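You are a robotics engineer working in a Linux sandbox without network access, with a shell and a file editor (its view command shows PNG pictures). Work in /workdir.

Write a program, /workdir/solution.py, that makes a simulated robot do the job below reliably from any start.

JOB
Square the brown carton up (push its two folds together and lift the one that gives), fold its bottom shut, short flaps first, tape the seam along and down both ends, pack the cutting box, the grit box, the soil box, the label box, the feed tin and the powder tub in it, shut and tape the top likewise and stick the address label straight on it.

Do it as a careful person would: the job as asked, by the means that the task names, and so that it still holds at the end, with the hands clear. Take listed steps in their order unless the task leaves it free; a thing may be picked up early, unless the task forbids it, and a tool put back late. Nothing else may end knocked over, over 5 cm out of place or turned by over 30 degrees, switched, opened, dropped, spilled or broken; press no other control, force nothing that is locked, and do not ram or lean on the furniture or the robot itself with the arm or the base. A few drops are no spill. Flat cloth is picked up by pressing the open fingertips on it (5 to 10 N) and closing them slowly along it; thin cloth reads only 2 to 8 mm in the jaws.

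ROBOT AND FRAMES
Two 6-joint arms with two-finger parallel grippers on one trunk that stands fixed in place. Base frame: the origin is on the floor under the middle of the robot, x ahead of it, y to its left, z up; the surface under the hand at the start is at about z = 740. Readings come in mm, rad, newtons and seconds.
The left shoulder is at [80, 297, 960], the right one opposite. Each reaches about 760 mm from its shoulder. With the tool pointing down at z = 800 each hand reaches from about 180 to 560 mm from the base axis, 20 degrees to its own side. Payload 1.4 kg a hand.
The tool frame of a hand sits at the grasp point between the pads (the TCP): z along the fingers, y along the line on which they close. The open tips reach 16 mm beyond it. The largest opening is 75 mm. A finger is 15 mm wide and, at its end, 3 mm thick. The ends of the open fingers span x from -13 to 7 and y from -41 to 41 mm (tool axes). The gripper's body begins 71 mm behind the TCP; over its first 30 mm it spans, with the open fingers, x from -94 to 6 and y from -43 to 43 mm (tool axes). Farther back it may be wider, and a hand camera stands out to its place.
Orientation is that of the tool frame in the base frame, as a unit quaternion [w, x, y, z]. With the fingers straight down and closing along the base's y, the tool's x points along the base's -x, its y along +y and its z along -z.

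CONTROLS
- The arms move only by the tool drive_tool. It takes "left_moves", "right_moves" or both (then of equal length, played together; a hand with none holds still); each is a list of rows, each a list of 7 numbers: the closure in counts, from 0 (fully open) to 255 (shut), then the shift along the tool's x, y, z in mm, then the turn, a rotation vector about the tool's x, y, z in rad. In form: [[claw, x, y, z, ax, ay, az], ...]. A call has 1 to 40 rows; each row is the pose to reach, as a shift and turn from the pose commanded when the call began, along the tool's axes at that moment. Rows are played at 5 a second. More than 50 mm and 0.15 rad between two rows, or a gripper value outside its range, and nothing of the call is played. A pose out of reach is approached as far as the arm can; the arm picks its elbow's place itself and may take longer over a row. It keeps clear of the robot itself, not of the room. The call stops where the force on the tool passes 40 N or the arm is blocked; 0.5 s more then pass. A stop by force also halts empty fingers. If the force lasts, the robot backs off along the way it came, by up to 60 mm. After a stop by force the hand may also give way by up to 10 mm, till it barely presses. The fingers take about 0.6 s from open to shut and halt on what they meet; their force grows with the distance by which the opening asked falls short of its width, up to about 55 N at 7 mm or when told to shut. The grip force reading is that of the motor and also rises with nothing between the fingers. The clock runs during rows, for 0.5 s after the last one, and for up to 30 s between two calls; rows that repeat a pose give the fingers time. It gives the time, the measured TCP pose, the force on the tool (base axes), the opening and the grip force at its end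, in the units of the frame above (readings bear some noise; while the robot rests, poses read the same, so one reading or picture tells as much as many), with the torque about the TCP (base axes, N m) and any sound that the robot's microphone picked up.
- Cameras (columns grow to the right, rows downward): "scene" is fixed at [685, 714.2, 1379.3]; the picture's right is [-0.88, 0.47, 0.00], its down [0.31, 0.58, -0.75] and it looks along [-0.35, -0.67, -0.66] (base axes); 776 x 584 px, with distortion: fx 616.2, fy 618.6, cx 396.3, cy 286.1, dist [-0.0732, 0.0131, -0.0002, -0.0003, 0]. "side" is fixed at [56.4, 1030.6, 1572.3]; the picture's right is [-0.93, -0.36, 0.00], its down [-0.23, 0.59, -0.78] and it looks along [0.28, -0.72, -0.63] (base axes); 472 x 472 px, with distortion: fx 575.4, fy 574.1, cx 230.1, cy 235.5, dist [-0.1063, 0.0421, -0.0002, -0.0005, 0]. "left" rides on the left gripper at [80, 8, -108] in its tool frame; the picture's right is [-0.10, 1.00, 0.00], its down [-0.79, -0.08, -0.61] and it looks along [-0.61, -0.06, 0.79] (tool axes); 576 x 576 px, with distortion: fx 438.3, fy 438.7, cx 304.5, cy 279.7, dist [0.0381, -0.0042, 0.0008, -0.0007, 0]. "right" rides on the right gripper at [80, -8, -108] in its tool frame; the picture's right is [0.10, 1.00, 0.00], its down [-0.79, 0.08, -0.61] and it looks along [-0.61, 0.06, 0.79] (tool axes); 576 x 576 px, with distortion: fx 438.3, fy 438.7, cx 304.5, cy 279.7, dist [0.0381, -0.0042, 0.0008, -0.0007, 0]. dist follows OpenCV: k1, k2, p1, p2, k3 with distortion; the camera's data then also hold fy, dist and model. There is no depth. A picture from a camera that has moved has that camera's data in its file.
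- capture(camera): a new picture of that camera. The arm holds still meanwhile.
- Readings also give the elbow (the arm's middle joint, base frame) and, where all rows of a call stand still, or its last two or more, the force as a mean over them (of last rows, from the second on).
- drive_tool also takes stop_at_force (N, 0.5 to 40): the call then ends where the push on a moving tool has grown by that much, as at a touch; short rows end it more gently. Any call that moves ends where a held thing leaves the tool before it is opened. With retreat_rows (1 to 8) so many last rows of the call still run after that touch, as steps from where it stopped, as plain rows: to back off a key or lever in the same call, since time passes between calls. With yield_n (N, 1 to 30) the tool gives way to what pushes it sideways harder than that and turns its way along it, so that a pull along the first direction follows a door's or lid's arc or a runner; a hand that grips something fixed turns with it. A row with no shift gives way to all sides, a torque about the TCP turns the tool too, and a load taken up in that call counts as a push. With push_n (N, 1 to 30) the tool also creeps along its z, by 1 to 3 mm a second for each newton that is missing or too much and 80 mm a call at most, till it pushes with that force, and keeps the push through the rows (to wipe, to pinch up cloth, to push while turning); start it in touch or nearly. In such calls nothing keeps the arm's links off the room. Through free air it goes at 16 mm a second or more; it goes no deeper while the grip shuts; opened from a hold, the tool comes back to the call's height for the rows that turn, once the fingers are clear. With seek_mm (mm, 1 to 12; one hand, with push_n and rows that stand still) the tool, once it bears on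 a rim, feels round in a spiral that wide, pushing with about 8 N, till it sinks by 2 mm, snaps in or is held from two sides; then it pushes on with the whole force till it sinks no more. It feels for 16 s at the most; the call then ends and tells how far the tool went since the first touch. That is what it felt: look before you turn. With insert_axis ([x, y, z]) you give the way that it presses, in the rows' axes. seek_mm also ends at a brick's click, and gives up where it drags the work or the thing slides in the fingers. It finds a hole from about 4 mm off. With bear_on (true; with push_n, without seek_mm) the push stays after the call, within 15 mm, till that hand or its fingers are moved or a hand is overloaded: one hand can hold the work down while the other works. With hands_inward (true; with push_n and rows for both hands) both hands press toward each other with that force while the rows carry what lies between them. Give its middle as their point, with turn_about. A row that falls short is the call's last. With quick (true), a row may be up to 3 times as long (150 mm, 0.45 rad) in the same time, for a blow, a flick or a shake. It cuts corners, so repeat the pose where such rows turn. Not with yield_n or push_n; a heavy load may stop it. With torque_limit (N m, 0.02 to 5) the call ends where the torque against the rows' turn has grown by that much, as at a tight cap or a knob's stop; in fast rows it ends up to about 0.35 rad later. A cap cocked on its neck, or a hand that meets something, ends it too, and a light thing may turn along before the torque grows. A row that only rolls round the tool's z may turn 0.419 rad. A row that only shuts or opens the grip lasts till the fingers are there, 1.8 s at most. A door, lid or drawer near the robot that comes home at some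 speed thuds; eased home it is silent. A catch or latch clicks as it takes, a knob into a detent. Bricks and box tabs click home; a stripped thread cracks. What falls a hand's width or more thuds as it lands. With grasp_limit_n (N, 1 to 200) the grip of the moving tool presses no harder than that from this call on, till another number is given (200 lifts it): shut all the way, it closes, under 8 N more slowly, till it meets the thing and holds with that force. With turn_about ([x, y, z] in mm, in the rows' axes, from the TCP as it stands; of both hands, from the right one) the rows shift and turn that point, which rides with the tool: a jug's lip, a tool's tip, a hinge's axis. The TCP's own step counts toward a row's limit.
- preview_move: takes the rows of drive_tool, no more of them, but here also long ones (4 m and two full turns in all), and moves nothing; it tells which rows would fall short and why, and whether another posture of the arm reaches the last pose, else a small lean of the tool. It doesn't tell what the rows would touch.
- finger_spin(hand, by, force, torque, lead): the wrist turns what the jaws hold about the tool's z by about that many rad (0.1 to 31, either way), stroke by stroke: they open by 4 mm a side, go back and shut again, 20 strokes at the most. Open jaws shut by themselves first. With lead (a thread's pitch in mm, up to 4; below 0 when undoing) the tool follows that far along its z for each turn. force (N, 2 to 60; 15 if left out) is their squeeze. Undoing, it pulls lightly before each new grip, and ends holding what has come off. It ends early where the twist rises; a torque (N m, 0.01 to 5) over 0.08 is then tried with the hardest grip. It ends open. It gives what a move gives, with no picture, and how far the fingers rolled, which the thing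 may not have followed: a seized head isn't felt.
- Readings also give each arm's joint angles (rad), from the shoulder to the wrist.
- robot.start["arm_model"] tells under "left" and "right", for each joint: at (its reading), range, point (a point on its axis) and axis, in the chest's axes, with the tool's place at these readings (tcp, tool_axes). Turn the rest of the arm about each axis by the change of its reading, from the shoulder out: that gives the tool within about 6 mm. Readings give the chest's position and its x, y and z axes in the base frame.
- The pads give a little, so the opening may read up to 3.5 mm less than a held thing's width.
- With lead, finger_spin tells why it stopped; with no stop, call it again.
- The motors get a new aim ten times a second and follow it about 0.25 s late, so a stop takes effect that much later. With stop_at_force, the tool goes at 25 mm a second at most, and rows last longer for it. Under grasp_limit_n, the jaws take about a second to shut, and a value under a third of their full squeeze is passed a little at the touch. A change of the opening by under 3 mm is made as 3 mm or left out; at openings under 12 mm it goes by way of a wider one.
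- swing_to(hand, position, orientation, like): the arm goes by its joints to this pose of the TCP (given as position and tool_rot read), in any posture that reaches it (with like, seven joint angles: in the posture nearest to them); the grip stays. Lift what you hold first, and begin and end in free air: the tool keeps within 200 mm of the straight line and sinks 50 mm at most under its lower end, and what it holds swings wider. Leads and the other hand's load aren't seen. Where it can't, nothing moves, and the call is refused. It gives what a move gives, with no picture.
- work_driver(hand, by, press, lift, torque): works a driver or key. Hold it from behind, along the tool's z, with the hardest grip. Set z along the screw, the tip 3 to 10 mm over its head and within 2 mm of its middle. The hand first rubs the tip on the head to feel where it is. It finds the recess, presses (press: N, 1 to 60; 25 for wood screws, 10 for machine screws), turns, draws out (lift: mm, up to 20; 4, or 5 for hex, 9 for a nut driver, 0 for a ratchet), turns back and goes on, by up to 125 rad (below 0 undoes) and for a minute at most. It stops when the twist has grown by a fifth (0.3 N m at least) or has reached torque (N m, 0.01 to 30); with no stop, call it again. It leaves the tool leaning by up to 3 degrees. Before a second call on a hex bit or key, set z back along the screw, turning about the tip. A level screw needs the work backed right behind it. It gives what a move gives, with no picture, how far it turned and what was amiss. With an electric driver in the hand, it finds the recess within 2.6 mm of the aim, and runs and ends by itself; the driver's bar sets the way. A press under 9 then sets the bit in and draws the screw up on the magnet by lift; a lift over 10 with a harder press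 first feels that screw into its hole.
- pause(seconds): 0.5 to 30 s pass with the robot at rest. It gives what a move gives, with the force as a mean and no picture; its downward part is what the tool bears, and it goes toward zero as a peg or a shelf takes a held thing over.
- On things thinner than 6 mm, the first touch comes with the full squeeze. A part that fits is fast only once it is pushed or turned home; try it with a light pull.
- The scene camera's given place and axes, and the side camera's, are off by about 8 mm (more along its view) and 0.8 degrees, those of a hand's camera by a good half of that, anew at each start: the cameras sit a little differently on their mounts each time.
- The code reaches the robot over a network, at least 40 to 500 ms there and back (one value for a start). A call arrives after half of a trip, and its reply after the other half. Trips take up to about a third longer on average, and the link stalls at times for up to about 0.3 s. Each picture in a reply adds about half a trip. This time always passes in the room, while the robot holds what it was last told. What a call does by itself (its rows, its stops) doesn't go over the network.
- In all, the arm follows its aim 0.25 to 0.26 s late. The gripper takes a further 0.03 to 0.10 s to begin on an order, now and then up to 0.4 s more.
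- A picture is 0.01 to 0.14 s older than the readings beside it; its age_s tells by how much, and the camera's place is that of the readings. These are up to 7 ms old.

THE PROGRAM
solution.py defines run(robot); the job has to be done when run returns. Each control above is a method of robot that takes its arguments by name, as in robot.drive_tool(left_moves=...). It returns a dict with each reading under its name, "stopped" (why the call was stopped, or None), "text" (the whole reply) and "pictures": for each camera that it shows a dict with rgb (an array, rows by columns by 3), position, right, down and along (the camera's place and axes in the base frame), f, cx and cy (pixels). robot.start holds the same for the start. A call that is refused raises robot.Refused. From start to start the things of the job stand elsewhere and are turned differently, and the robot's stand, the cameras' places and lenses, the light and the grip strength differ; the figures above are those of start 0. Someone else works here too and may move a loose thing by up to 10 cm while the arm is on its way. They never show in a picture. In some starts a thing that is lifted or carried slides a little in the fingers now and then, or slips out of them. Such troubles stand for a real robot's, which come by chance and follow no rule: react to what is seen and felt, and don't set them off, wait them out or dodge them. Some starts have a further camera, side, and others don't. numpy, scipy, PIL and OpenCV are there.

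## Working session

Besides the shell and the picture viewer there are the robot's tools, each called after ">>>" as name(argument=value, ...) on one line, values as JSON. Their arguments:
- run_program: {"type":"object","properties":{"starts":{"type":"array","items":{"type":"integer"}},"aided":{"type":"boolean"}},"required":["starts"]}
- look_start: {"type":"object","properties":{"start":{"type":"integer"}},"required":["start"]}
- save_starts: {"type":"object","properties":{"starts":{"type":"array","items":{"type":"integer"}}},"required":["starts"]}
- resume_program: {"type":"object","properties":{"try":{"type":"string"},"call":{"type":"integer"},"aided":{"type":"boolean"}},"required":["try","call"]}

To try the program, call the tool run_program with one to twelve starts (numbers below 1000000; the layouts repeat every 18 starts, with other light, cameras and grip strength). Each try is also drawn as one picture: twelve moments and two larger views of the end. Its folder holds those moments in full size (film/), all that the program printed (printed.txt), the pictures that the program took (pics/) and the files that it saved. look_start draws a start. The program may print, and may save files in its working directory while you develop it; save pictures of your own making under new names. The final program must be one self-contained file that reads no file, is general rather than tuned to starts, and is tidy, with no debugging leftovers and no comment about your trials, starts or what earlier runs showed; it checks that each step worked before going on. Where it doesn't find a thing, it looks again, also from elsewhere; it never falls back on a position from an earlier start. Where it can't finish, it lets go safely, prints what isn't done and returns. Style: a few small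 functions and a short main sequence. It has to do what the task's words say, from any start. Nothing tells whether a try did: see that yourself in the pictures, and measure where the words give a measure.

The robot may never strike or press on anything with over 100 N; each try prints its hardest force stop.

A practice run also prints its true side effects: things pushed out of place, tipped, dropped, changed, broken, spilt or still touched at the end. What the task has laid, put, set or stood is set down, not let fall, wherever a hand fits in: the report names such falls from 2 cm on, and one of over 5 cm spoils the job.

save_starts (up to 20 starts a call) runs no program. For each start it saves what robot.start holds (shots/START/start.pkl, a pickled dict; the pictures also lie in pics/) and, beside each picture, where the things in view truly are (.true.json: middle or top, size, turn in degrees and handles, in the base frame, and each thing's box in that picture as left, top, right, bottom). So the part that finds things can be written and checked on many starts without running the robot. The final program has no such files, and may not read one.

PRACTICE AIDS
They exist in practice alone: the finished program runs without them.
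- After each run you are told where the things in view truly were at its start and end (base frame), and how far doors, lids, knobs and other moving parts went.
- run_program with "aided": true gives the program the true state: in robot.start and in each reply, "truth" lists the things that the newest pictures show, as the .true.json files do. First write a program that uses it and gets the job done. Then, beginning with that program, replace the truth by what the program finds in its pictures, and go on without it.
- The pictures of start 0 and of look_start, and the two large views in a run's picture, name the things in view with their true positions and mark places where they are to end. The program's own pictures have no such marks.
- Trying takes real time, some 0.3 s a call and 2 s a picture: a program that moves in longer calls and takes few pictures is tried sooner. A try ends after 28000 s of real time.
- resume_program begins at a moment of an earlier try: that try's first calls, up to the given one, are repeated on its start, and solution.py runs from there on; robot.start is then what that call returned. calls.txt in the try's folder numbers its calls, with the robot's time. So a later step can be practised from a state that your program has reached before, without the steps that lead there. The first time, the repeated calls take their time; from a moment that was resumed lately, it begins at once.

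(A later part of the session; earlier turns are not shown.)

```bash
cd /workdir; cat src/j_pack.py dev/t9.py; cat dev/lib.py dev/aid.py solution.py
```

```text
# ---------------------------------------------------------------- packing

# In the order of packing: size, and place in the carton (away from the robot, along the seam).
GOODS = {'feed tin': ((51, 51, 38), (48, -70)), 'soil box': ((90, 54, 40), (-48, -62)), 'powder tub': ((43, 43, 40), (52, -12)),
         'label box': ((90, 34, 24), (-4, 42)), 'cutting box': ((105, 44, 40), (-53, 50)), 'grit box': ((85, 52, 38), (49, 64))}
BEYOND = A([0, 0, 60.])


def spins(item):
    """The turns that leave an item as it is."""
    return pose(R=turn(Z, np.arange(0, 360, 20 if item.half[0] == item.half[1] else 180)))


def grips(item):
    """Hand poses in an item's frame, and how ill each suits."""
    length, width, height = item.half
    ways = A(list(itertools.product(range(-40, 61, 10), np.unique(A([-1, -.5, 0, .5, 1]) * (length - 14) * (length > width)))))
    points = ways[:, 1:] * X + max(height - 12, 5) * Z
    return placed(points, turn(Y, ways[:, 0]) @ DOWN, (-1, 0, 7)), norm(ways / (50, 40)) ** 2


def reach_costs(rig, arm, poses, boxes, width):
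    return rig.strain(arm, poses.reshape(-1, 4, 4), boxes, width=width, partner=False, point=BEYOND).reshape(poses.shape[:-2])


def table_holds(rig, arm, item, frames, room):
    """For an item at each of the frames and each grip: the best hand pose and its cost."""
    poses = (frames[:, None] @ spins(item))[:, None] @ grips(item)[0][:, None]
    costs = np.maximum(*[reach_costs(rig, arm, moved(poses, lift * Z), room, open_for(item)) for lift in (0, 55)])
    return np.take_along_axis(poses, costs.argmin(2)[..., None, None, None], 2)[:, :, 0], costs.min(2)


def open_for(item):
    return min(75, 2 * item.half[1] + 24)


def packing_paths(rig, arm, item, carton, boxes):
    """For each grip the best way down between the flaps to the item's place, and its cost."""
    (across, along), (_, width, height), frame = GOODS[item.name][1], item.half, level_frame(carton)
    side, rolls, (holds, dislike) = np.sign(across), A([0, 9, 18]), grips(item)
    edge = (across - side * width, along, TABLE + 9)
    rests = frame @ placed(A(edge), turn(Y, -side * rolls), (-side * width, 0, -height)) @ pose(R=turn(Z, 90))
    finals = (rests[:, None] @ spins(item)).reshape(-1, 4, 4) @ holds[:, None]
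    costs = reach_costs(rig, arm, finals, boxes, 2 * width + 8) + np.repeat(rolls / 18, len(spins(item)))
    picks = np.argsort(costs, axis=1)[:, :2]
    finals, costs = np.take_along_axis(finals, picks[..., None, None], 1), np.take_along_axis(costs, picks, 1)
    lifts, shifts, leans = A([(220, 1, 1), (145, 1, .6), (75, 1, .2), (30, 0, 0), (0, 0, 0)]).T[..., None]
    outward = np.cross(unit(pos(frame) - (60, 300 * arm.side, 0)), Z)
    paths = A([pose(pos(finals)[:, :, None] + lifts * Z + shifts * times(ori(frame), (-.4 * across, shift, 0)),
                    rot(np.radians(lean * leans) * outward) @ ori(finals)[:, :, None]) for shift in (-20, 0, 20) for lean in (0, 25)])
    paths = np.moveaxis(paths, 0, 1).reshape(len(holds), -1, 5, 4, 4)
    costs = np.tile(costs, 6) + reach_costs(rig, arm, paths[:, :, :3], boxes, 2 * width + 8).max(2) + np.repeat([0, .3] * 3, 2)
    return paths[np.arange(len(holds)), costs.argmin(1)], costs.min(1) + dislike


def plan_transfer(rig, item, carton, room):
    """An arm, its pose at the item and its path into the carton, or else to a place from where the item can be packed."""
    boxes, options, inward = room + carton.panels(), [], {}
    takes = {arm: table_holds(rig, arm, item, item.T[None], boxes) for arm in rig.arms}
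    for arm, (poses, costs) in takes.items():
        paths, inward[arm] = packing_paths(rig, arm, item, carton, boxes)
        k = (costs[0] + inward[arm]).argmin()
        options.append(Record(cost=costs[0, k] + inward[arm][k], arm=arm, at=poses[0, k], path=paths[k], packs=True, k=k))
    if min(o.cost for o in options) > 9:
        spots = A(list(itertools.product(range(230, 531, 50), range(-100, 351, 50), (0,) if len(spins(item)) > 2 else (0, 45, 90, 135))), float)
        frames = pose(spots * (1, 1, 0) + (TABLE + item.half[2]) * Z, turn(Z, spots[:, 2]))
        frames = frames[clearance(pos(frames), boxes, table=False) > item.half[0] + 25]
        frames = frames[np.argsort(norm(pos(frames) - pos(carton.T)))[:400 // len(spins(item)) // 3]]
        puts = {arm: table_holds(rig, arm, item, frames, boxes) for arm in rig.arms}
        onward = np.min([(puts[arm][1] + inward[arm]).min(1) for arm in rig.arms], axis=0)
        for arm, (poses, costs) in takes.items():
            total = costs + puts[arm][1] + onward[:, None] + grips(item)[1] + 3
            i, k = np.unravel_index(total.argmin(), total.shape)
            path = moved(puts[arm][0][i, k], A([[55], [1]]) * Z)
            options.append(Record(cost=total[i, k], arm=arm, at=poses[0, k], path=path, packs=False, k=k))
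    return min(options, key=lambda o: o.cost)


def packed_box(item, carton):
    across, along = GOODS[item.name][1]
    return box(level_frame(carton) @ pose((across, along, TABLE + 8 + item.half[2]), turn(Z, 90)), 2 * item.half)


def transfer(rig, item, plan, boxes):
    """Takes an item and sets it down at the end of the plan's path."""
    arm, (length, width, height) = plan.arm, item.half
    arm.width, arm.point = open_for(item), np.zeros(3)
    rig.travel(arm, moved(plan.at, 55 * Z), boxes + [item])
    rig.move({arm: moved(plan.at, 28 * Z)}, speed=80)
    rig.settle(arm, within=1.5, tries=2)
    rig.move({arm: plan.at}, speed=50)
    rig.grip(arm, 0); brief(rig, 'gripped', arm)  # DEV
    arm.load = [(*apply(inv(plan.at) @ item.T, x * (length - width) * X), np.hypot(width, height)) for x in (-1, 0, 1)]
    rig.move({arm: moved(plan.at, 55 * Z)}, speed=100)
    rig.travel(arm, plan.path[0], boxes, speed=170)
    rig.settle(arm, within=2, tries=2); brief(rig, 'above', arm)  # DEV
    rig.move({arm: plan.path[1:-1]}, speed=90) if plan.packs else None
    rig.move({arm: plan.path[-1]}, speed=40, rest=1); brief(rig, 'down', arm); snap(rig, 'scene')  # DEV
    arm.load = []
    rig.grip(arm, 2 * width + 8)
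    rig.move({arm: plan.path[-2::-1]}, speed=90)
from plan18 import *
import sys
rig,m=dummy('open'); rig.error[:]=0
for i in map(int,sys.argv[1:]):
    r,room=layout(i); fixed=true_boxes(r,tuple(GOODS)); items={n:true_item(r,n) for n in GOODS}
    spots=A(list(itertools.product(range(330,451,10),range(-200,21,10),(120,128))),float); frames=pose(spots*(1,1,0),turn(Z,spots[:,2]-90))
    outline=[(a,b,0) for a in np.linspace(-90,90,9) for b in np.linspace(-125,125,11) if abs(a)==90 or abs(b)==125]
    p=frames[(norm((spots-(350,-20,124))/(30,50,20))**2+crowding(frames,outline,room,55)/3).argmin()]
    c=Carton(p@pose((0,0,792.),turn(Z,-90.)@turn(X,180.)),flaps=[90]*4+[0]*4); t=time.time(); out=''
    for n in GOODS:
        it=items.pop(n)
        for tries in range(2):
            pl=plan_transfer(rig,it,c,fixed+list(items.values())); g=grips(it)[0][pl.k]
            out+=f" {n[:4]}:{pl.arm.hand[0]}{pl.cost:.0f}/{np.degrees(np.arcsin(g[0,2])):.0f}{'' if pl.packs else '>'}"
            if pl.packs: break
            it.T=pl.path[-1]@inv(pl.at)@it.T
        fixed.append(packed_box(it,c))
    print(i,pos(p)[:2],round(heading(p[:3,1])),out,f'{time.time()-t:.1f}s',flush=True)
import glob,pickle,time,os
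for f in sorted(glob.glob('/workdir/src/[a-y]_*.py')): exec(compile(open(f).read(),f,'exec'))
np.set_printoptions(precision=1,suppress=True,linewidth=170)
exec(compile(open('/workdir/dev/aid.py').read(),'aid.py','exec'))
# practice helpers
QUIET=False
Arm.weight,Arm.centre=0.,TIP
_call=Rig.call
def call(s,name,**k):
    s.n=getattr(s,'n',0)+1; r=_call(s,name,**k); s.last=r
    for t in r.get('truth',[]) if r.get('pictures') else []: s.__dict__.setdefault('truth',{})[t['name'].replace('brown carton ','')]=dict(t,n=s.n)
    if name=='drive_tool':
        extra=[l for l in r['text'].split('\n') if not l.startswith(('left_','right_','chest','clock','stops so far','left joints','right joints')+(('heard',) if getattr(s,'hush',False) else ()))]
        if extra: print('  >',s.n,str(extra)[:170],[(a.felt.round().tolist(),np.degrees(joints(a.hand,a.read)[0]).round().tolist()) for a in s.arms if a.hand+' hand' in str(extra)])
    return r
Rig.call=call
def save(rig,name,**more):
    d={k:v for k,v in vars(rig).items() if k not in('robot','last','shots')}; pickle.dump((d,more),open(f'/workdir/dev/st_{name}.pkl','wb')); print('saved',name,'call',rig.n)
def load(robot,name):
    d,more=pickle.load(open(f'/workdir/dev/st_{name}.pkl','rb')); rig=Rig.__new__(Rig); rig.__dict__.update(d); rig.robot=robot; rig.errors={n:rig.error[k] for n,k in SLOTS.items()}; [setattr(a,'error',rig.errors[a.hand]) for a in rig.arms]; rig.take(robot.start); return rig,Record(**more)
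def begin(robot,key=None):
    if key: robot.start['pictures']={'scene':{'position':[0]},'side':0}
    rig=Rig(robot); rig.truth={t['name'].replace('brown carton ',''):dict(t,n=0) for t in robot.start.get('truth',[])}
    c=key or rig.truth['brown carton']['centre']; rig.error[:]=np.load(f'/workdir/dev/cal_{int(c[0])}_{int(c[1])}.npy'); rig.error[30:]=0
    rig.key=int(round(robot.start['pictures']['scene']['position'][0]*10))
    from_shots=pickle.load(open(f'/workdir/dev/tr_{int(c[0])}_{int(c[1])}.pkl','rb'))
    for k,v in from_shots.items(): rig.truth.setdefault(k,dict(v,n=0))
    for a in rig.arms: a.aim=a.T
    return rig
def truth_of(s):
    import json; t={}
    for f in glob.glob(f'/workdir/shots/{s}/pics/*.true.json'): t.update({x['name'].replace('brown carton ',''):x for x in json.load(open(f))['things']})
    return t
def snap(rig,c):
    p=rig.shoot(c); rig.__dict__.setdefault('shots',[]).append(p); return p
def sheet(ps,cols=4,h=400,name='a',crop=None):
    ims=[]
    for p in ps:
        i=p.rgb[...,::-1]
        if crop and p.name in crop: x0,y0,x1,y1=crop[p.name]; i=i[y0:y1,x0:x1]
        ims.append(cv2.resize(np.ascontiguousarray(i),(i.shape[1]*h//i.shape[0],h),interpolation=cv2.INTER_AREA))
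    rows=[np.hstack(ims[i:i+cols]) for i in range(0,len(ims),cols)]; w=max(r.shape[1] for r in rows)
    os.makedirs('/workdir/pics',exist_ok=True); cv2.imwrite(f'/workdir/pics/{name}.png',np.vstack([np.pad(r,((0,0),(0,w-r.shape[1]),(0,0))) for r in rows]))
def brief(rig,tag='',*arms):
    if QUIET: return
    print(f'{tag} [{rig.n} {rig.clock:.0f}s]',' | '.join(f"{a.hand[0]} {apply(a.T,a.point).round()} e{(apply(a.T,a.point)-apply(a.aim,a.point)).round()} r{apart(ori(a.T),ori(a.aim)):.0f} F{a.felt.round()} w{a.opening:.0f}" for a in arms or rig.arms))
def truth_carton(t,like=None):
    """z toward the bottom end, x along A->D"""
    th=[v['now'] if k!='back wall' else 180-v['now'] for k,v in t.items() if k.endswith('wall')]
    th=np.mean(th) if th else like.corner if like else 2
    c=Carton(pose(),th); P=[];Q=[]
    for k,n in enumerate(('right','back','left','front')):
        key=n+' wall' if n!='front' else 'brown carton'
        if key in t: P.append(pos(c.wall(k))); Q.append(t[key]['centre'])
        for j,e in ((k,'bottom'),(k+4,'top')):
            if f'{n} {e} flap' in t:
                v=t[f'{n} {e} flap']; c.flaps[j]=v['now']; P+=[pos(c.flap(j)),apply(c.flap(j),43*Z)]; Q+=[v['pivot'],v['centre']]
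    P,Q=A(P),A(Q); R=Rotation.align_vectors(Q-Q.mean(0),P-P.mean(0))[0].as_matrix(); c.T=pose(Q.mean(0)-R@P.mean(0),R); return c
def true_carton(rig,tag=None,cams=None,keep=True):
    n=rig.n; cams=rig.fixed if cams is None else cams
    for c in cams: snap(rig,c)
    if not keep: del rig.shots[-len(cams):]
    t={k:v for k,v in rig.truth.items() if v['n']>n or not cams}; c=truth_carton(t)
    for j in range(8):
        k=('right','back','left','front')[j%4]+(' bottom flap',' top flap')[j//4]
        if k not in t and k in rig.truth: c.flaps[j]=rig.truth[k]['now']
    if tag is not None: print(f'{tag} [{rig.n} {rig.clock:.0f}s] at',pos(c.T).round(),'x',(100*c.T[:3,0]).round(),'z',(100*c.T[:3,2]).round(),f'corner {c.corner:.0f}',c.flaps.round())
    return c
def true_boxes(rig,skip=()):
    out=[]
    for k,t in rig.truth.items():
        if k in skip or 'size' not in t or 'centre' not in t or k=='brown carton': continue
        R=turn(Z,float(t['yaw']))
        if k=='label feeder': continue
        if k=='address label': out.append(box(pose(A(t['centre'])-38*Z+R@[0,20,0],R),(106,156,76)))
        elif k=='leaflet': out.append(box(pose(t['centre'],R@turn(X,-28.)),(420,6,300)))
        else: out.append(box(pose(t['centre'],R),t['size']))
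    return out

def begin_survey(robot):
    rig=Rig(robot); rig.truth={t['name'].replace('brown carton ',''):dict(t,n=0) for t in robot.start.get('truth',[])}
    rig.key=int(round(robot.start['pictures']['scene']['position'][0]*10)); shots=survey(rig); c=rig.truth['brown carton']['centre']
    rig.layout=[i for i in range(18) if norm(A(truth_of(i).get('brown carton',{'centre':0})['centre'])-c)<2]; print('key',rig.key,'layout',rig.layout)
    pickle.dump((shots,rig.truth,rig.error),open(f'/workdir/dev/sv_{rig.key}.pkl','wb')); calibrate(rig,shots)
    np.save(f'/workdir/dev/cal_{int(c[0])}_{int(c[1])}.npy',rig.error); pickle.dump(rig.truth,open(f'/workdir/dev/tr_{int(c[0])}_{int(c[1])}.pkl','wb'))
    for a in rig.arms: a.aim=a.T
    return rig
def dirs(p): return [(int(heading(T[:3,2])),int(angle(T[:3,2],-Z)),int(heading(T[:3,0]))) for T in p]
def dummy(name):
    d,more=pickle.load(open(f'/workdir/dev/st_{name}.pkl','rb')); rig=Rig.__new__(Rig); rig.__dict__.update(d); rig.errors={n:rig.error[k] for n,k in SLOTS.items()}; [setattr(a,'error',rig.errors[a.hand]) for a in rig.arms]; return rig,Record(**more)

def true_gun(rig):
    t=rig.truth['green tape gun']; R=turn(Z,float(t['yaw'])); return pose(A(t['centre'])+R@[141.5,-50.5,0],R)

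def true_flat(rig):
    t=rig.truth['brown carton']; across=turn(Z,float(t['yaw']))@X
    return lying(A(t['centre'])*[1,1,0]+(TABLE+CARD)*Z-120*across,across,2.)
def gun_state(rig,t,way):
    r=rig.right; G=r.T@inv(TAPING_GRIP); g=rig.truth['green tape gun']; d=A(g['handles'][0])-g['centre']; e=apply(G,(-230,33,0))-apply(G,GUN_MIDDLE)
    ac=np.cross(way,Z); p=pos(G)-pos(t.T); slope=np.degrees(np.arctan2(-G[2,0],-G[:3,0]@way))
    print(f'    roller s{p@way:.0f} lat{p@ac:.0f} z{p[2]:.0f} slope {slope:.0f} (true {slope+np.degrees(np.arctan2(d[2],d@way)-np.arctan2(e[2],e@way)):.0f}) off',(g['centre']-apply(G,GUN_MIDDLE)).round(),'carton',pos(t.T).round(),t.flaps[[1,3]].round())

def heard(rig): return ' '.join(x[7:] for x in rig.last.get('text','').split('\n') if x.startswith('heard'))+(' STOP '+str(rig.last['stopped']) if rig.last.get('stopped') else '')
def true_item(rig,name):
    t=rig.truth[name]; b=box(pose(t['centre'],turn(Z,float(t['yaw']))),GOODS[name][0]); b.name=name; return b
import sys; sys.path.insert(0,'/workdir/dev')
def run(robot):
    import contextlib, traceback, os, tape
    with open(f'/workdir/dev/log_{os.getpid()}.txt','a',buffering=1) as f, contextlib.redirect_stdout(f):
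        try:
            import exp
            taped=tape.Taped(robot,getattr(exp,'REPLAY',True))
            class Out:
                def write(s,t):
                    if taped.live or '!!' in t: f.write(t)
                def flush(s): pass
            with contextlib.redirect_stdout(Out()): exp.run(taped)
        except Exception: traceback.print_exc(file=f)
```

```bash
cd /workdir; cat src/f_square.py src/g_turn.py
```

```text
# ---------------------------------------------------------------- squaring up

TIP_CORNERS = A([(x, y, 16) for x in (-8, 6) for y in (-3, 3)], float)


def lying(fold, across, corner):
    """The carton on its long wall with its left fold at `fold`, opened to `corner`."""
    R = axes(np.cross(across, Z), across)
    return Carton(pose(fold + R @ (LENGTH / 2 * X + WIDTH / 2 * A([cos(corner), sin(corner), 0])), R), corner)


def folds(carton):
    """The left and the right fold of a lying carton."""
    half = LENGTH / 2 * X + WIDTH / 2 * A([cos(carton.corner), sin(carton.corner), 0])
    return apply(carton.T, -half), apply(carton.T, half)


def leading_edge(R, way):
    """The point of the shut fingertips that is foremost along a way."""
    ahead = TIP_CORNERS @ times(R.swapaxes(-1, -2), way)[..., None]
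    weights = np.exp(2 * (ahead - ahead.max(-2, keepdims=True)))
    return (weights * TIP_CORNERS).sum(-2) / weights.sum(-2)


def fingertip_path(rig, arm, stages, stiffness=1., partner=None, turns=ORIENTATIONS):
    """Poses for the shut fingertips through stages of (place, force, boxes, cost of each orientation)."""
    costs = []
    for i, (place, force, boxes, liking) in enumerate(stages):
        liking = liking + np.zeros(len(turns))
        cost, fair = liking + 100., liking < 25
        poses = placed(place, turns[fair], leading_edge(turns[fair], unit(force)))
        cost[fair] = liking[fair] + rig.strain(arm, poses, boxes, force, 0, False if partner is None else partner[i], TIP)
        costs.append(cost)
    turns, rig.worst = smoothest(turns, costs, stiffness)
    return placed(A([s[0] for s in stages]), turns, leading_edge(turns, unit(A([s[1] for s in stages]))))


def pointing(direction, slack):
    return (angle(ORIENTATIONS[:, :, 2], direction) / slack) ** 2


def poking(way, height):
    """How ill each orientation suits a poke at a height, with the fingertips on the table."""
    edge = times(ORIENTATIONS, leading_edge(ORIENTATIONS, way))
    rise = edge[:, 2] - (ORIENTATIONS[:, 2] @ TIP_CORNERS.T).min(-1)
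    behind = times(ORIENTATIONS, leading_edge(ORIENTATIONS, way)) @ way - (ORIENTATIONS @ A([(-17, -6, 0), (-17, 6, 0), (6, -6, 0), (6, 6, 0)]).T).transpose(0, 2, 1).dot(way).max(-1)
    return ((rise - height) / .7) ** 2 + np.maximum(0, 4 - behind) ** 2


def level_jaws(closing, leans):
    """Orientations that point down, close along the given level directions and lean round them."""
    closing = np.reshape(closing, (-1, 1, 3))
    z = times(rot(np.radians(leans)[:, None] * closing), -Z)
    return np.concatenate([axes(z, np.cross(way * closing, z)).reshape(-1, 3, 3) for way in (1, -1)])


def crowding(frames, points, room, need):
    """How badly points that ride on each of the frames lack free room round them."""
    low = apply(frames[:, None], A(points, float)) * (1, 1, 0) + (TABLE + 20) * Z
    return (np.maximum(0, need - clearance(low, room, table=False).min(1)) / 5) ** 2


def elbow_room(flat, room):
    """A place near the flat carton's own that is handy for the arms and leaves room at its folds."""
    steps = A(list(itertools.product(range(-120, 71, 10), range(-140, 91, 10), range(-8, 29, 4))), float)
    frames = pose(pos(flat.T) + steps * (1, 1, 0), turn(Z, steps[:, 2]) @ ori(flat.T))
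    x, y, yaw = frames[:, 0, 3], frames[:, 1, 3], heading(-frames[:, :3, 2])
    cost = norm(steps / (60, 60, 15)) + (np.maximum(0, np.abs(x - 400) - 25) / 45) ** 2 + (np.maximum(0, np.abs(y + 150) - 30) / 25) ** 2
    cost += (np.maximum(0, np.abs(yaw + 3) - 5) / 6) ** 2
    outline = [(a, 0, b) for a in np.linspace(-205, 205, 21) for b in np.linspace(-137, 137, 13) if abs(a) == 205 or abs(b) == 137]
    best = np.argsort(cost)[:2500]
    cost, frames = cost[best], frames[best]
    cost += crowding(frames, outline, room, 16) + crowding(between(flat.T, frames, np.full(len(best), .5)), outline, room, 4)
    cost += crowding(frames, [(a, 0, b) for a in (-225, 225) for b in (-30, 0, 30)], room, 28)
    return flat.but(T=frames[cost.argmin()])


def drag(rig, flat, goal, room):
    """Slides the flat carton with two spread fingertips on its middle."""
    arm, boxes = rig.right, room + flat.panels()
    frames = between(flat.T, goal.T, (0, .5, 1))
    turns = level_jaws(times(turn(Z, np.arange(-60, 61, 20)), flat.T[:3, 0] * (1, 1, 0)), np.arange(-30, 31, 10))
    paths = frames[:, None] @ inv(flat.T) @ placed(pos(flat.T) * (1, 1, 0) + (TABLE + 13) * Z, turns, TIP)
    costs = sum(rig.strain(arm, T, room, -10 * Z, 70, point=TIP) for T in paths) + (angle(turns[:, :, 2], -Z) / 30) ** 2
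    path = paths[:, costs.argmin()]
    arm.width, arm.point = 70, TIP
    rig.travel(arm, moved(path[0], 25 * Z), boxes)
    pull = 4 * unit(pos(goal.T) - pos(flat.T)) - 10 * Z
    rig.move({arm: path[[0, 0, 1, 2, 2]]}, {arm: [0 * Z, -10 * Z, pull, pull, 0 * Z]}, speed=50)
    rig.move({arm: moved(path[2], 40 * Z)})


JAWS, LEAN = 56., 26.


def pocket(carton):
    """The right hand's pose at the right fold: one pad behind it and, once it has risen, the other fingertip on the upper wall."""
    across, corner = carton.T[:3, 0], carton.corner
    drop = np.interp(corner, (12, 34), (9, JAWS * sin(LEAN)))
    back = np.tan(np.radians(min(LEAN, 90 - corner)))
    tip = folds(carton)[1] + (CARD - drop) * Z + (CARD * sin(corner) - drop * back) * across
    return placed(tip, axes(-sin(LEAN) * across - cos(LEAN) * Z, np.cross(across, Z)), (-1, -JAWS / 2, 16))


def touch_table(rig, arms, paths):
    """Lowers the fingertips from just over the table until they bear on it; tells how far below their aims that was."""
    rig.settle(*arms, within=1.5, tries=2)
    rig.move(paths, {arm: -3 * Z for arm in arms}, speed=25, rest=2)
    return [arm.aim[2, 3] - arm.T[2, 3] for arm in arms]


def on_table(T, width):
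    """The pose lowered or raised until the fingertips just touch the table."""
    corners = TIP_CORNERS + np.sign(TIP_CORNERS) * Y * width / 2
    return moved(T, (TABLE - apply(T, corners)[:, 2].min()) * Z)


def opening_plan(rig, flat, room):
    """The carton's stages from flat to past square, and each hand's poses and forces."""
    left, right = rig.arms
    start, across = folds(flat)[0], unit(flat.T[:3, 0] * [1, 1, 0])
    corners = (2, 12, 34, 46, 58, 72, 88, 100)
    stages = [lying(start + (5 * (c > 40) - 5 + WIDTH * max(0, cos(34) - cos(min(c, 72)))) * across, across, c) for c in corners]
    near, far = np.moveaxis(A([folds(c) for c in stages]), 1, 0)
    push = A([27, 27, 12, 8, 6, 5, 4, 3])[:, None] * unit(near - far)
    push -= A([0, 0, 1, 3, 3, 4, 5, 7])[:, None] * A([cos(c) * across + sin(c) * Z for c in corners])
    resist = -(push @ across)[:, None] * across - A([7, 7, 2, 0, 0, 0, 0, 0])[:, None] * Z
    near += A([0, 0, 0, 8, 13, 16, 18, 18])[:, None] * Z + A([0, 0, 0, 3, 2, 0, -4, -8])[:, None] * across
    likes = [poking(across, 3.5)] * 3 + [pointing(across - Z, 30)] * 5
    held = fingertip_path(rig, left, [(p, f, room + c.panels(), k) for p, f, c, k in zip(near, resist, stages, likes)], 3)
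    left.width, left.point = 0, leading_edge(ori(held[0]), across)
    held = placed(near, ori(held), left.point)
    held[:3] = [on_table(T, 0) for T in held[:3]]
    lifted = A([pocket(c) for c in stages])
    right.width, right.point = JAWS, TIP
    lifted[0] = on_table(lifted[0], right.width)
    print('  open', round(rig.worst, 1), dirs(held[[0, -1]]), right.angles(lifted)[2].min().round(2))  # DEV
    return stages, {left: held, right: lifted}, {left: resist, right: push}


def at_stage(table, index):
    return {arm: rows[index] for arm, rows in table.items()}


def open_up(rig, flat, room):
    """Pushes the folds together and lifts the right one until the carton is past square. Gives None if it stays flat."""
    left, right = rig.arms
    stages, paths, forces = opening_plan(rig, flat, room)
    across, first = unit(flat.T[:3, 0] * [1, 1, 0]), at_stage(paths, 0)
    downs = {left: moved(first[left], -3 * across), right: moved(first[right], 14 * across)}
    for arm, T in downs.items():
        rig.travel(arm, moved(T, 30 * Z), room + flat.panels())
    rig.move({arm: moved(T, 9 * Z) for arm, T in downs.items()}, speed=60)
    sunk = touch_table(rig, rig.arms, {arm: moved(T, -2 * Z) for arm, T in downs.items()})
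    paths = {arm: moved(paths[arm], (-2 - depth) * Z) for arm, depth in zip(rig.arms, sunk)}
    paths[right][0, 2, 3] += 1.5
    rig.move({right: moved(paths[right][0], 13 * across)}, {right: 0 * Z}, speed=20)
    rig.settle(right, tries=2)
    rig.move(at_stage(paths, 0), {left: 2 * across - 3 * Z, right: -2 * across}, speed=25)
    rig.move(at_stage(paths, 0), at_stage(forces, 0)); brief(rig, 'squeeze')  # DEV

    def span():
        return norm(apply(left.T, left.point) - apply(right.T, (0, -JAWS / 2, 10)))

    shut = span()
    if shut > LENGTH + WIDTH - 20:
        rig.move(at_stage(paths, [1, 1, 2]), at_stage(forces, [1, 1, 2]), speed=30, rest=1); true_carton(rig, f'lift {span() - shut:.1f}', ['scene'])  # DEV
    if not shut - 70 < span() < shut - 6:
        if shut > LENGTH + WIDTH - 20 and span() > shut - 6:
            rig.move(at_stage(paths, [0, 0]), {arm: [f[2], 0 * Z] for arm, f in forces.items()}, speed=40)
        rig.move({arm: moved(T, 50 * Z) for arm, T in downs.items()}, {arm: 0 * Z for arm in rig.arms}, speed=60)
        return None
    rig.move(at_stage(paths, slice(3, None)), at_stage(forces, slice(3, None)), speed=50); true_carton(rig, 'up', ['scene'])  # DEV
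    rig.move({left: moved(left.aim, 40 * Z - 50 * across), right: right.aim}, {left: 0 * Z, right: -10 * Z - across}, speed=70)
    rig.travel(left, moved(left.aim, 130 * Z - 110 * across - 40 * X), room + stages[-1].panels())
    return stages[-1]


def set_creases(rig, carton, room, seconds):
    """With the right fold between the fingers, leans the carton well past square, holds it there and lets it spring back."""
    arm = rig.right
    start, across = folds(carton)[0], unit(carton.T[:3, 0] * [1, 1, 0])
    stages = [lying(start, across, c) for c in np.r_[np.linspace(carton.corner, 135, 4), np.linspace(135, 91, 4)[1:]]]
    forces = -A([9, 8, 6, 4, 3, 2, 0])[:, None] * Z
    path = A([pocket(c) for c in stages])
    if not arm.force.any():
        arm.width, arm.point = JAWS, TIP
        rig.travel(arm, moved(path[0], 20 * (across + Z)), room + carton.panels())
        rig.move({arm: path[0]}, speed=40)
    rig.move({arm: path[:4]}, {arm: forces[:4]}, speed=60)
    rig.wait(seconds); true_carton(rig, 'bent', ['scene']); brief(rig, 'bent', arm)  # DEV
    rig.move({arm: path[4:]}, {arm: forces[4:]}, speed=60)
    rig.move({arm: moved(path[-1], A([12 * Z + 8 * across, 45 * (Z + across)]))})
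    return stages[-1].but(corner=90.)

# ---------------------------------------------------------------- turning the carton between both hands

def work_spot(room):
    """A level frame, y along the seam, where the carton stands free and the hands reach it well."""
    spots = A(list(itertools.product(range(370, 481, 10), range(-200, 1, 10), range(130, 147, 4))), float)
    frames = pose(spots * (1, 1, 0), turn(Z, spots[:, 2] - 90))
    outline = [(a, b, 0) for a in np.linspace(-90, 90, 9) for b in np.linspace(-125, 125, 11) if abs(a) == 90 or abs(b) == 125]
    cost = norm((spots - (420, -100, 138)) / (22, 55, 5)) ** 2 + crowding(frames, outline, room, 35) / 3
    cost += crowding(frames, [(a, b, 0) for a in (-25, 25) for b in (-160, 150)], room, 22) / 3
    return frames[cost.argmin()]


def somersault(carton, place, degrees):
    """Stages from a carton on the table to one turned head over heels that stands at a place (a level frame, y along the seam)."""
    stages = [carton]
    level = pose(pos(carton.T), axes(Z, np.cross(carton.T[:3, 0] * np.sign(carton.T[1, 0]), Z)))
    own = ori(level).T @ ori(carton.T)
    parts = np.linspace(0, 1, int(abs(degrees) / 22) + 1)
    for part, lift in [(p, 28) for p in parts] + [(1, -1)]:
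        frame = between(level, place, part)
        now = carton.but(T=pose(pos(frame) * (1, 1, 0), ori(frame) @ turn(Y, part * degrees) @ own))
        lowest = min(b.T[2, 3] - np.abs(b.T[2, :3]) @ b.half for b in now.panels())
        stages.append(now.but(T=moved(now.T, (TABLE + lift - lowest) * Z)))
    return stages


def level_frame(carton):
    """The frame on the table under the carton whose y runs along the seam."""
    return pose(pos(carton.T) * (1, 1, 0), axes(Z, np.cross(seam_of(carton), Z)))


def end_paths(rig, frames, room):
    """Paths and directions for shut fingertips that bear on both end walls, on the y axis of each frame."""
    paths, ways, worst = {}, {}, 0
    for arm in rig.arms:
        ways[arm] = -arm.side * frames[:, :3, 1]
        places = pos(frames) - (LENGTH / 2 + CARD) * ways[arm]
        stages = [(p, 14 * w, room + [box(T, (380, LENGTH + 2 * CARD, 380))], pointing(w, 40)) for p, w, T in zip(places, ways[arm], frames)]
        paths[arm] = fingertip_path(rig, arm, stages, 8)
        worst = max(worst, rig.worst)
        print('   end', arm.hand, round(rig.worst, 1), dirs(paths[arm]))  # DEV
    return worst, paths, ways


def squeeze(rig, paths, ways, boxes, force=14):
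    for arm, path in paths.items():
        arm.width, arm.point = 0, TIP
        rig.travel(arm, moved(path[0], -22 * ways[arm][0]), boxes)
    rig.move({arm: moved(path[0], -7 * ways[arm][0]) for arm, path in paths.items()}, speed=50)
    rig.settle(*rig.arms, within=1.5, tries=2)
    rig.move(at_stage(paths, [0, 0]), {arm: [0 * Z, force * way[0]] for arm, way in ways.items()}, speed=30, rest=2)


def let_go(rig, paths, ways):
    rig.move({arm: [path[-1], moved(path[-1], 25 * (Z - ways[arm][-1]))] for arm, path in paths.items()}, dict.fromkeys(paths, 0 * Z), speed=60)


def turn_over(rig, carton, place, room):
    """Holds the carton off its middle, so that it swings on its side as it is lifted, and rolls it on over its bottom edge."""
    plan = A([(0, -66, 108, 0), (.2, -50, 150, 0), (.5, -30, 196, 0), (.5, -26, 167, 3), (.5, 20, 173, 3), (.6, 90, 158, 2), (.8, 85, 120, 0), (1, 66, 80, 0)])
    frames = between(level_frame(carton), place, plan[:, 0])
    options = [end_paths(rig, frames @ pose(way * plan[:, 1:2] * X + (TABLE + plan[:, 2:3]) * Z), room) for way in (1, -1)]
    _, paths, ways = min(options, key=lambda o: o[0])
    forces = {arm: 14 * way - plan[:, 3:] * Z for arm, way in ways.items()}
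    squeeze(rig, paths, ways, room + carton.panels()); brief(rig, 'squeezed')  # DEV
    for i in range(1, len(plan)):
        rig.move(at_stage(paths, i), at_stage(forces, i), speed=50); c = true_carton(rig, None)  # DEV
        print('     ', [min((apply(inv(c.wall(k)), apply(a.T, TIP)).round().tolist() for k in (0, 2)), key=norm) for a in rig.arms], pos(c.T).round(), round(apart(ori(c.T), ori(carton.T))), [a.felt.round() for a in rig.arms])  # DEV
    let_go(rig, paths, ways)


def stand_up(rig, carton, place, room):
    """Pinches the upper flap at its left edge, with the right hand as a stop across from it, and stands the tube on end."""
    left, right = rig.arms
    stages = somersault(carton, place, 90)
    k = 1 if carton.T[2, 1] > 0 else 3
    F = carton.flap(k)
    side = np.sign(F[1, 1])
    choices = A(list(itertools.product((50, 58, 66), range(-20, 21, 10), (0, 6, 12))), float)
    tilts = np.r_[1, np.linspace(1, 0, len(stages) - 2), 0]
    paths = A([c.flap(k) @ pose(side * (LENGTH / 2 - 11) * Y + choices[:, :1] * Z, turn(X, side * choices[:, 1])
                                @ turn(Z, -side * tilt * choices[:, 2]) @ axes(-side * Y, -Z)) for c, tilt in zip(stages, tilts)])
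    costs = A([rig.strain(left, T, room, width=26, partner=False, point=np.zeros(3)) for T in (*paths, paths[0] @ pose(-35 * Z))])
    best = (costs.max(0) + norm((choices - (66, 0, 0)) / (16, 20, 9)) ** 2).argmin()
    path, way = paths[:, best], -side * F[:3, 1]
    print('  pinch', costs[:, best].round(1), choices[best])  # DEV
    edge = apply(F, (-10, -side * (LENGTH / 2 + 2), 55))
    stop = fingertip_path(rig, right, [(edge, 0 * Z, room + carton.panels(), pointing(-Z, 20))])[0]
    print('  stop', rig.worst, dirs([stop]))  # DEV
    left.width, left.point, right.width, right.point = 26, np.zeros(3), 0, TIP
    rig.travel(right, moved(stop, 18 * way), room + carton.panels())
    rig.travel(left, moved(path[0], -45 * way), room + carton.panels())
    rig.move({left: moved(path[0], -38 * way), right: moved(stop, 4 * way)}, speed=40)
    rig.settle(left, right, within=1.5, tries=2); brief(rig, 'before'); true_carton(rig, 'before')  # DEV
    rig.move({left: path[0], right: stop}, {left: 5 * way, right: -5 * way}, speed=35); brief(rig, 'in'); true_carton(rig, 'in')  # DEV
    rig.grip(left, 0); brief(rig, 'pinched')  # DEV
    rig.move({left: path[0], right: moved(stop, 50 * way + 20 * Z)}, {left: 0 * Z, right: 0 * Z})
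    park(rig, right, room + carton.panels())
    left.weight, left.centre = 1.3, apply(inv(path[0]), pos(carton.T))
    for i in range(1, len(stages) - 1):
        rig.move({left: path[i]}, speed=100); c = true_carton(rig, None, keep=i % 2)  # DEV
        print('     ', apply(inv(c.flap(k)), pos(left.T)).round(), round(apart(ori(c.flap(k)), ori(stages[i].flap(k)))), round(c.corner), round(c.T[2, 3]), round(apart(ori(c.T), ori(stages[i].T))))  # DEV
    left.weight = 0
    rig.move({left: path[-1]}, speed=40, rest=2); brief(rig, 'down')  # DEV
    rig.grip(left, 26)
    rig.move({left: moved(path[-1], -45 * path[-1][:3, 2])}, speed=60)
    return stages[-1]
```

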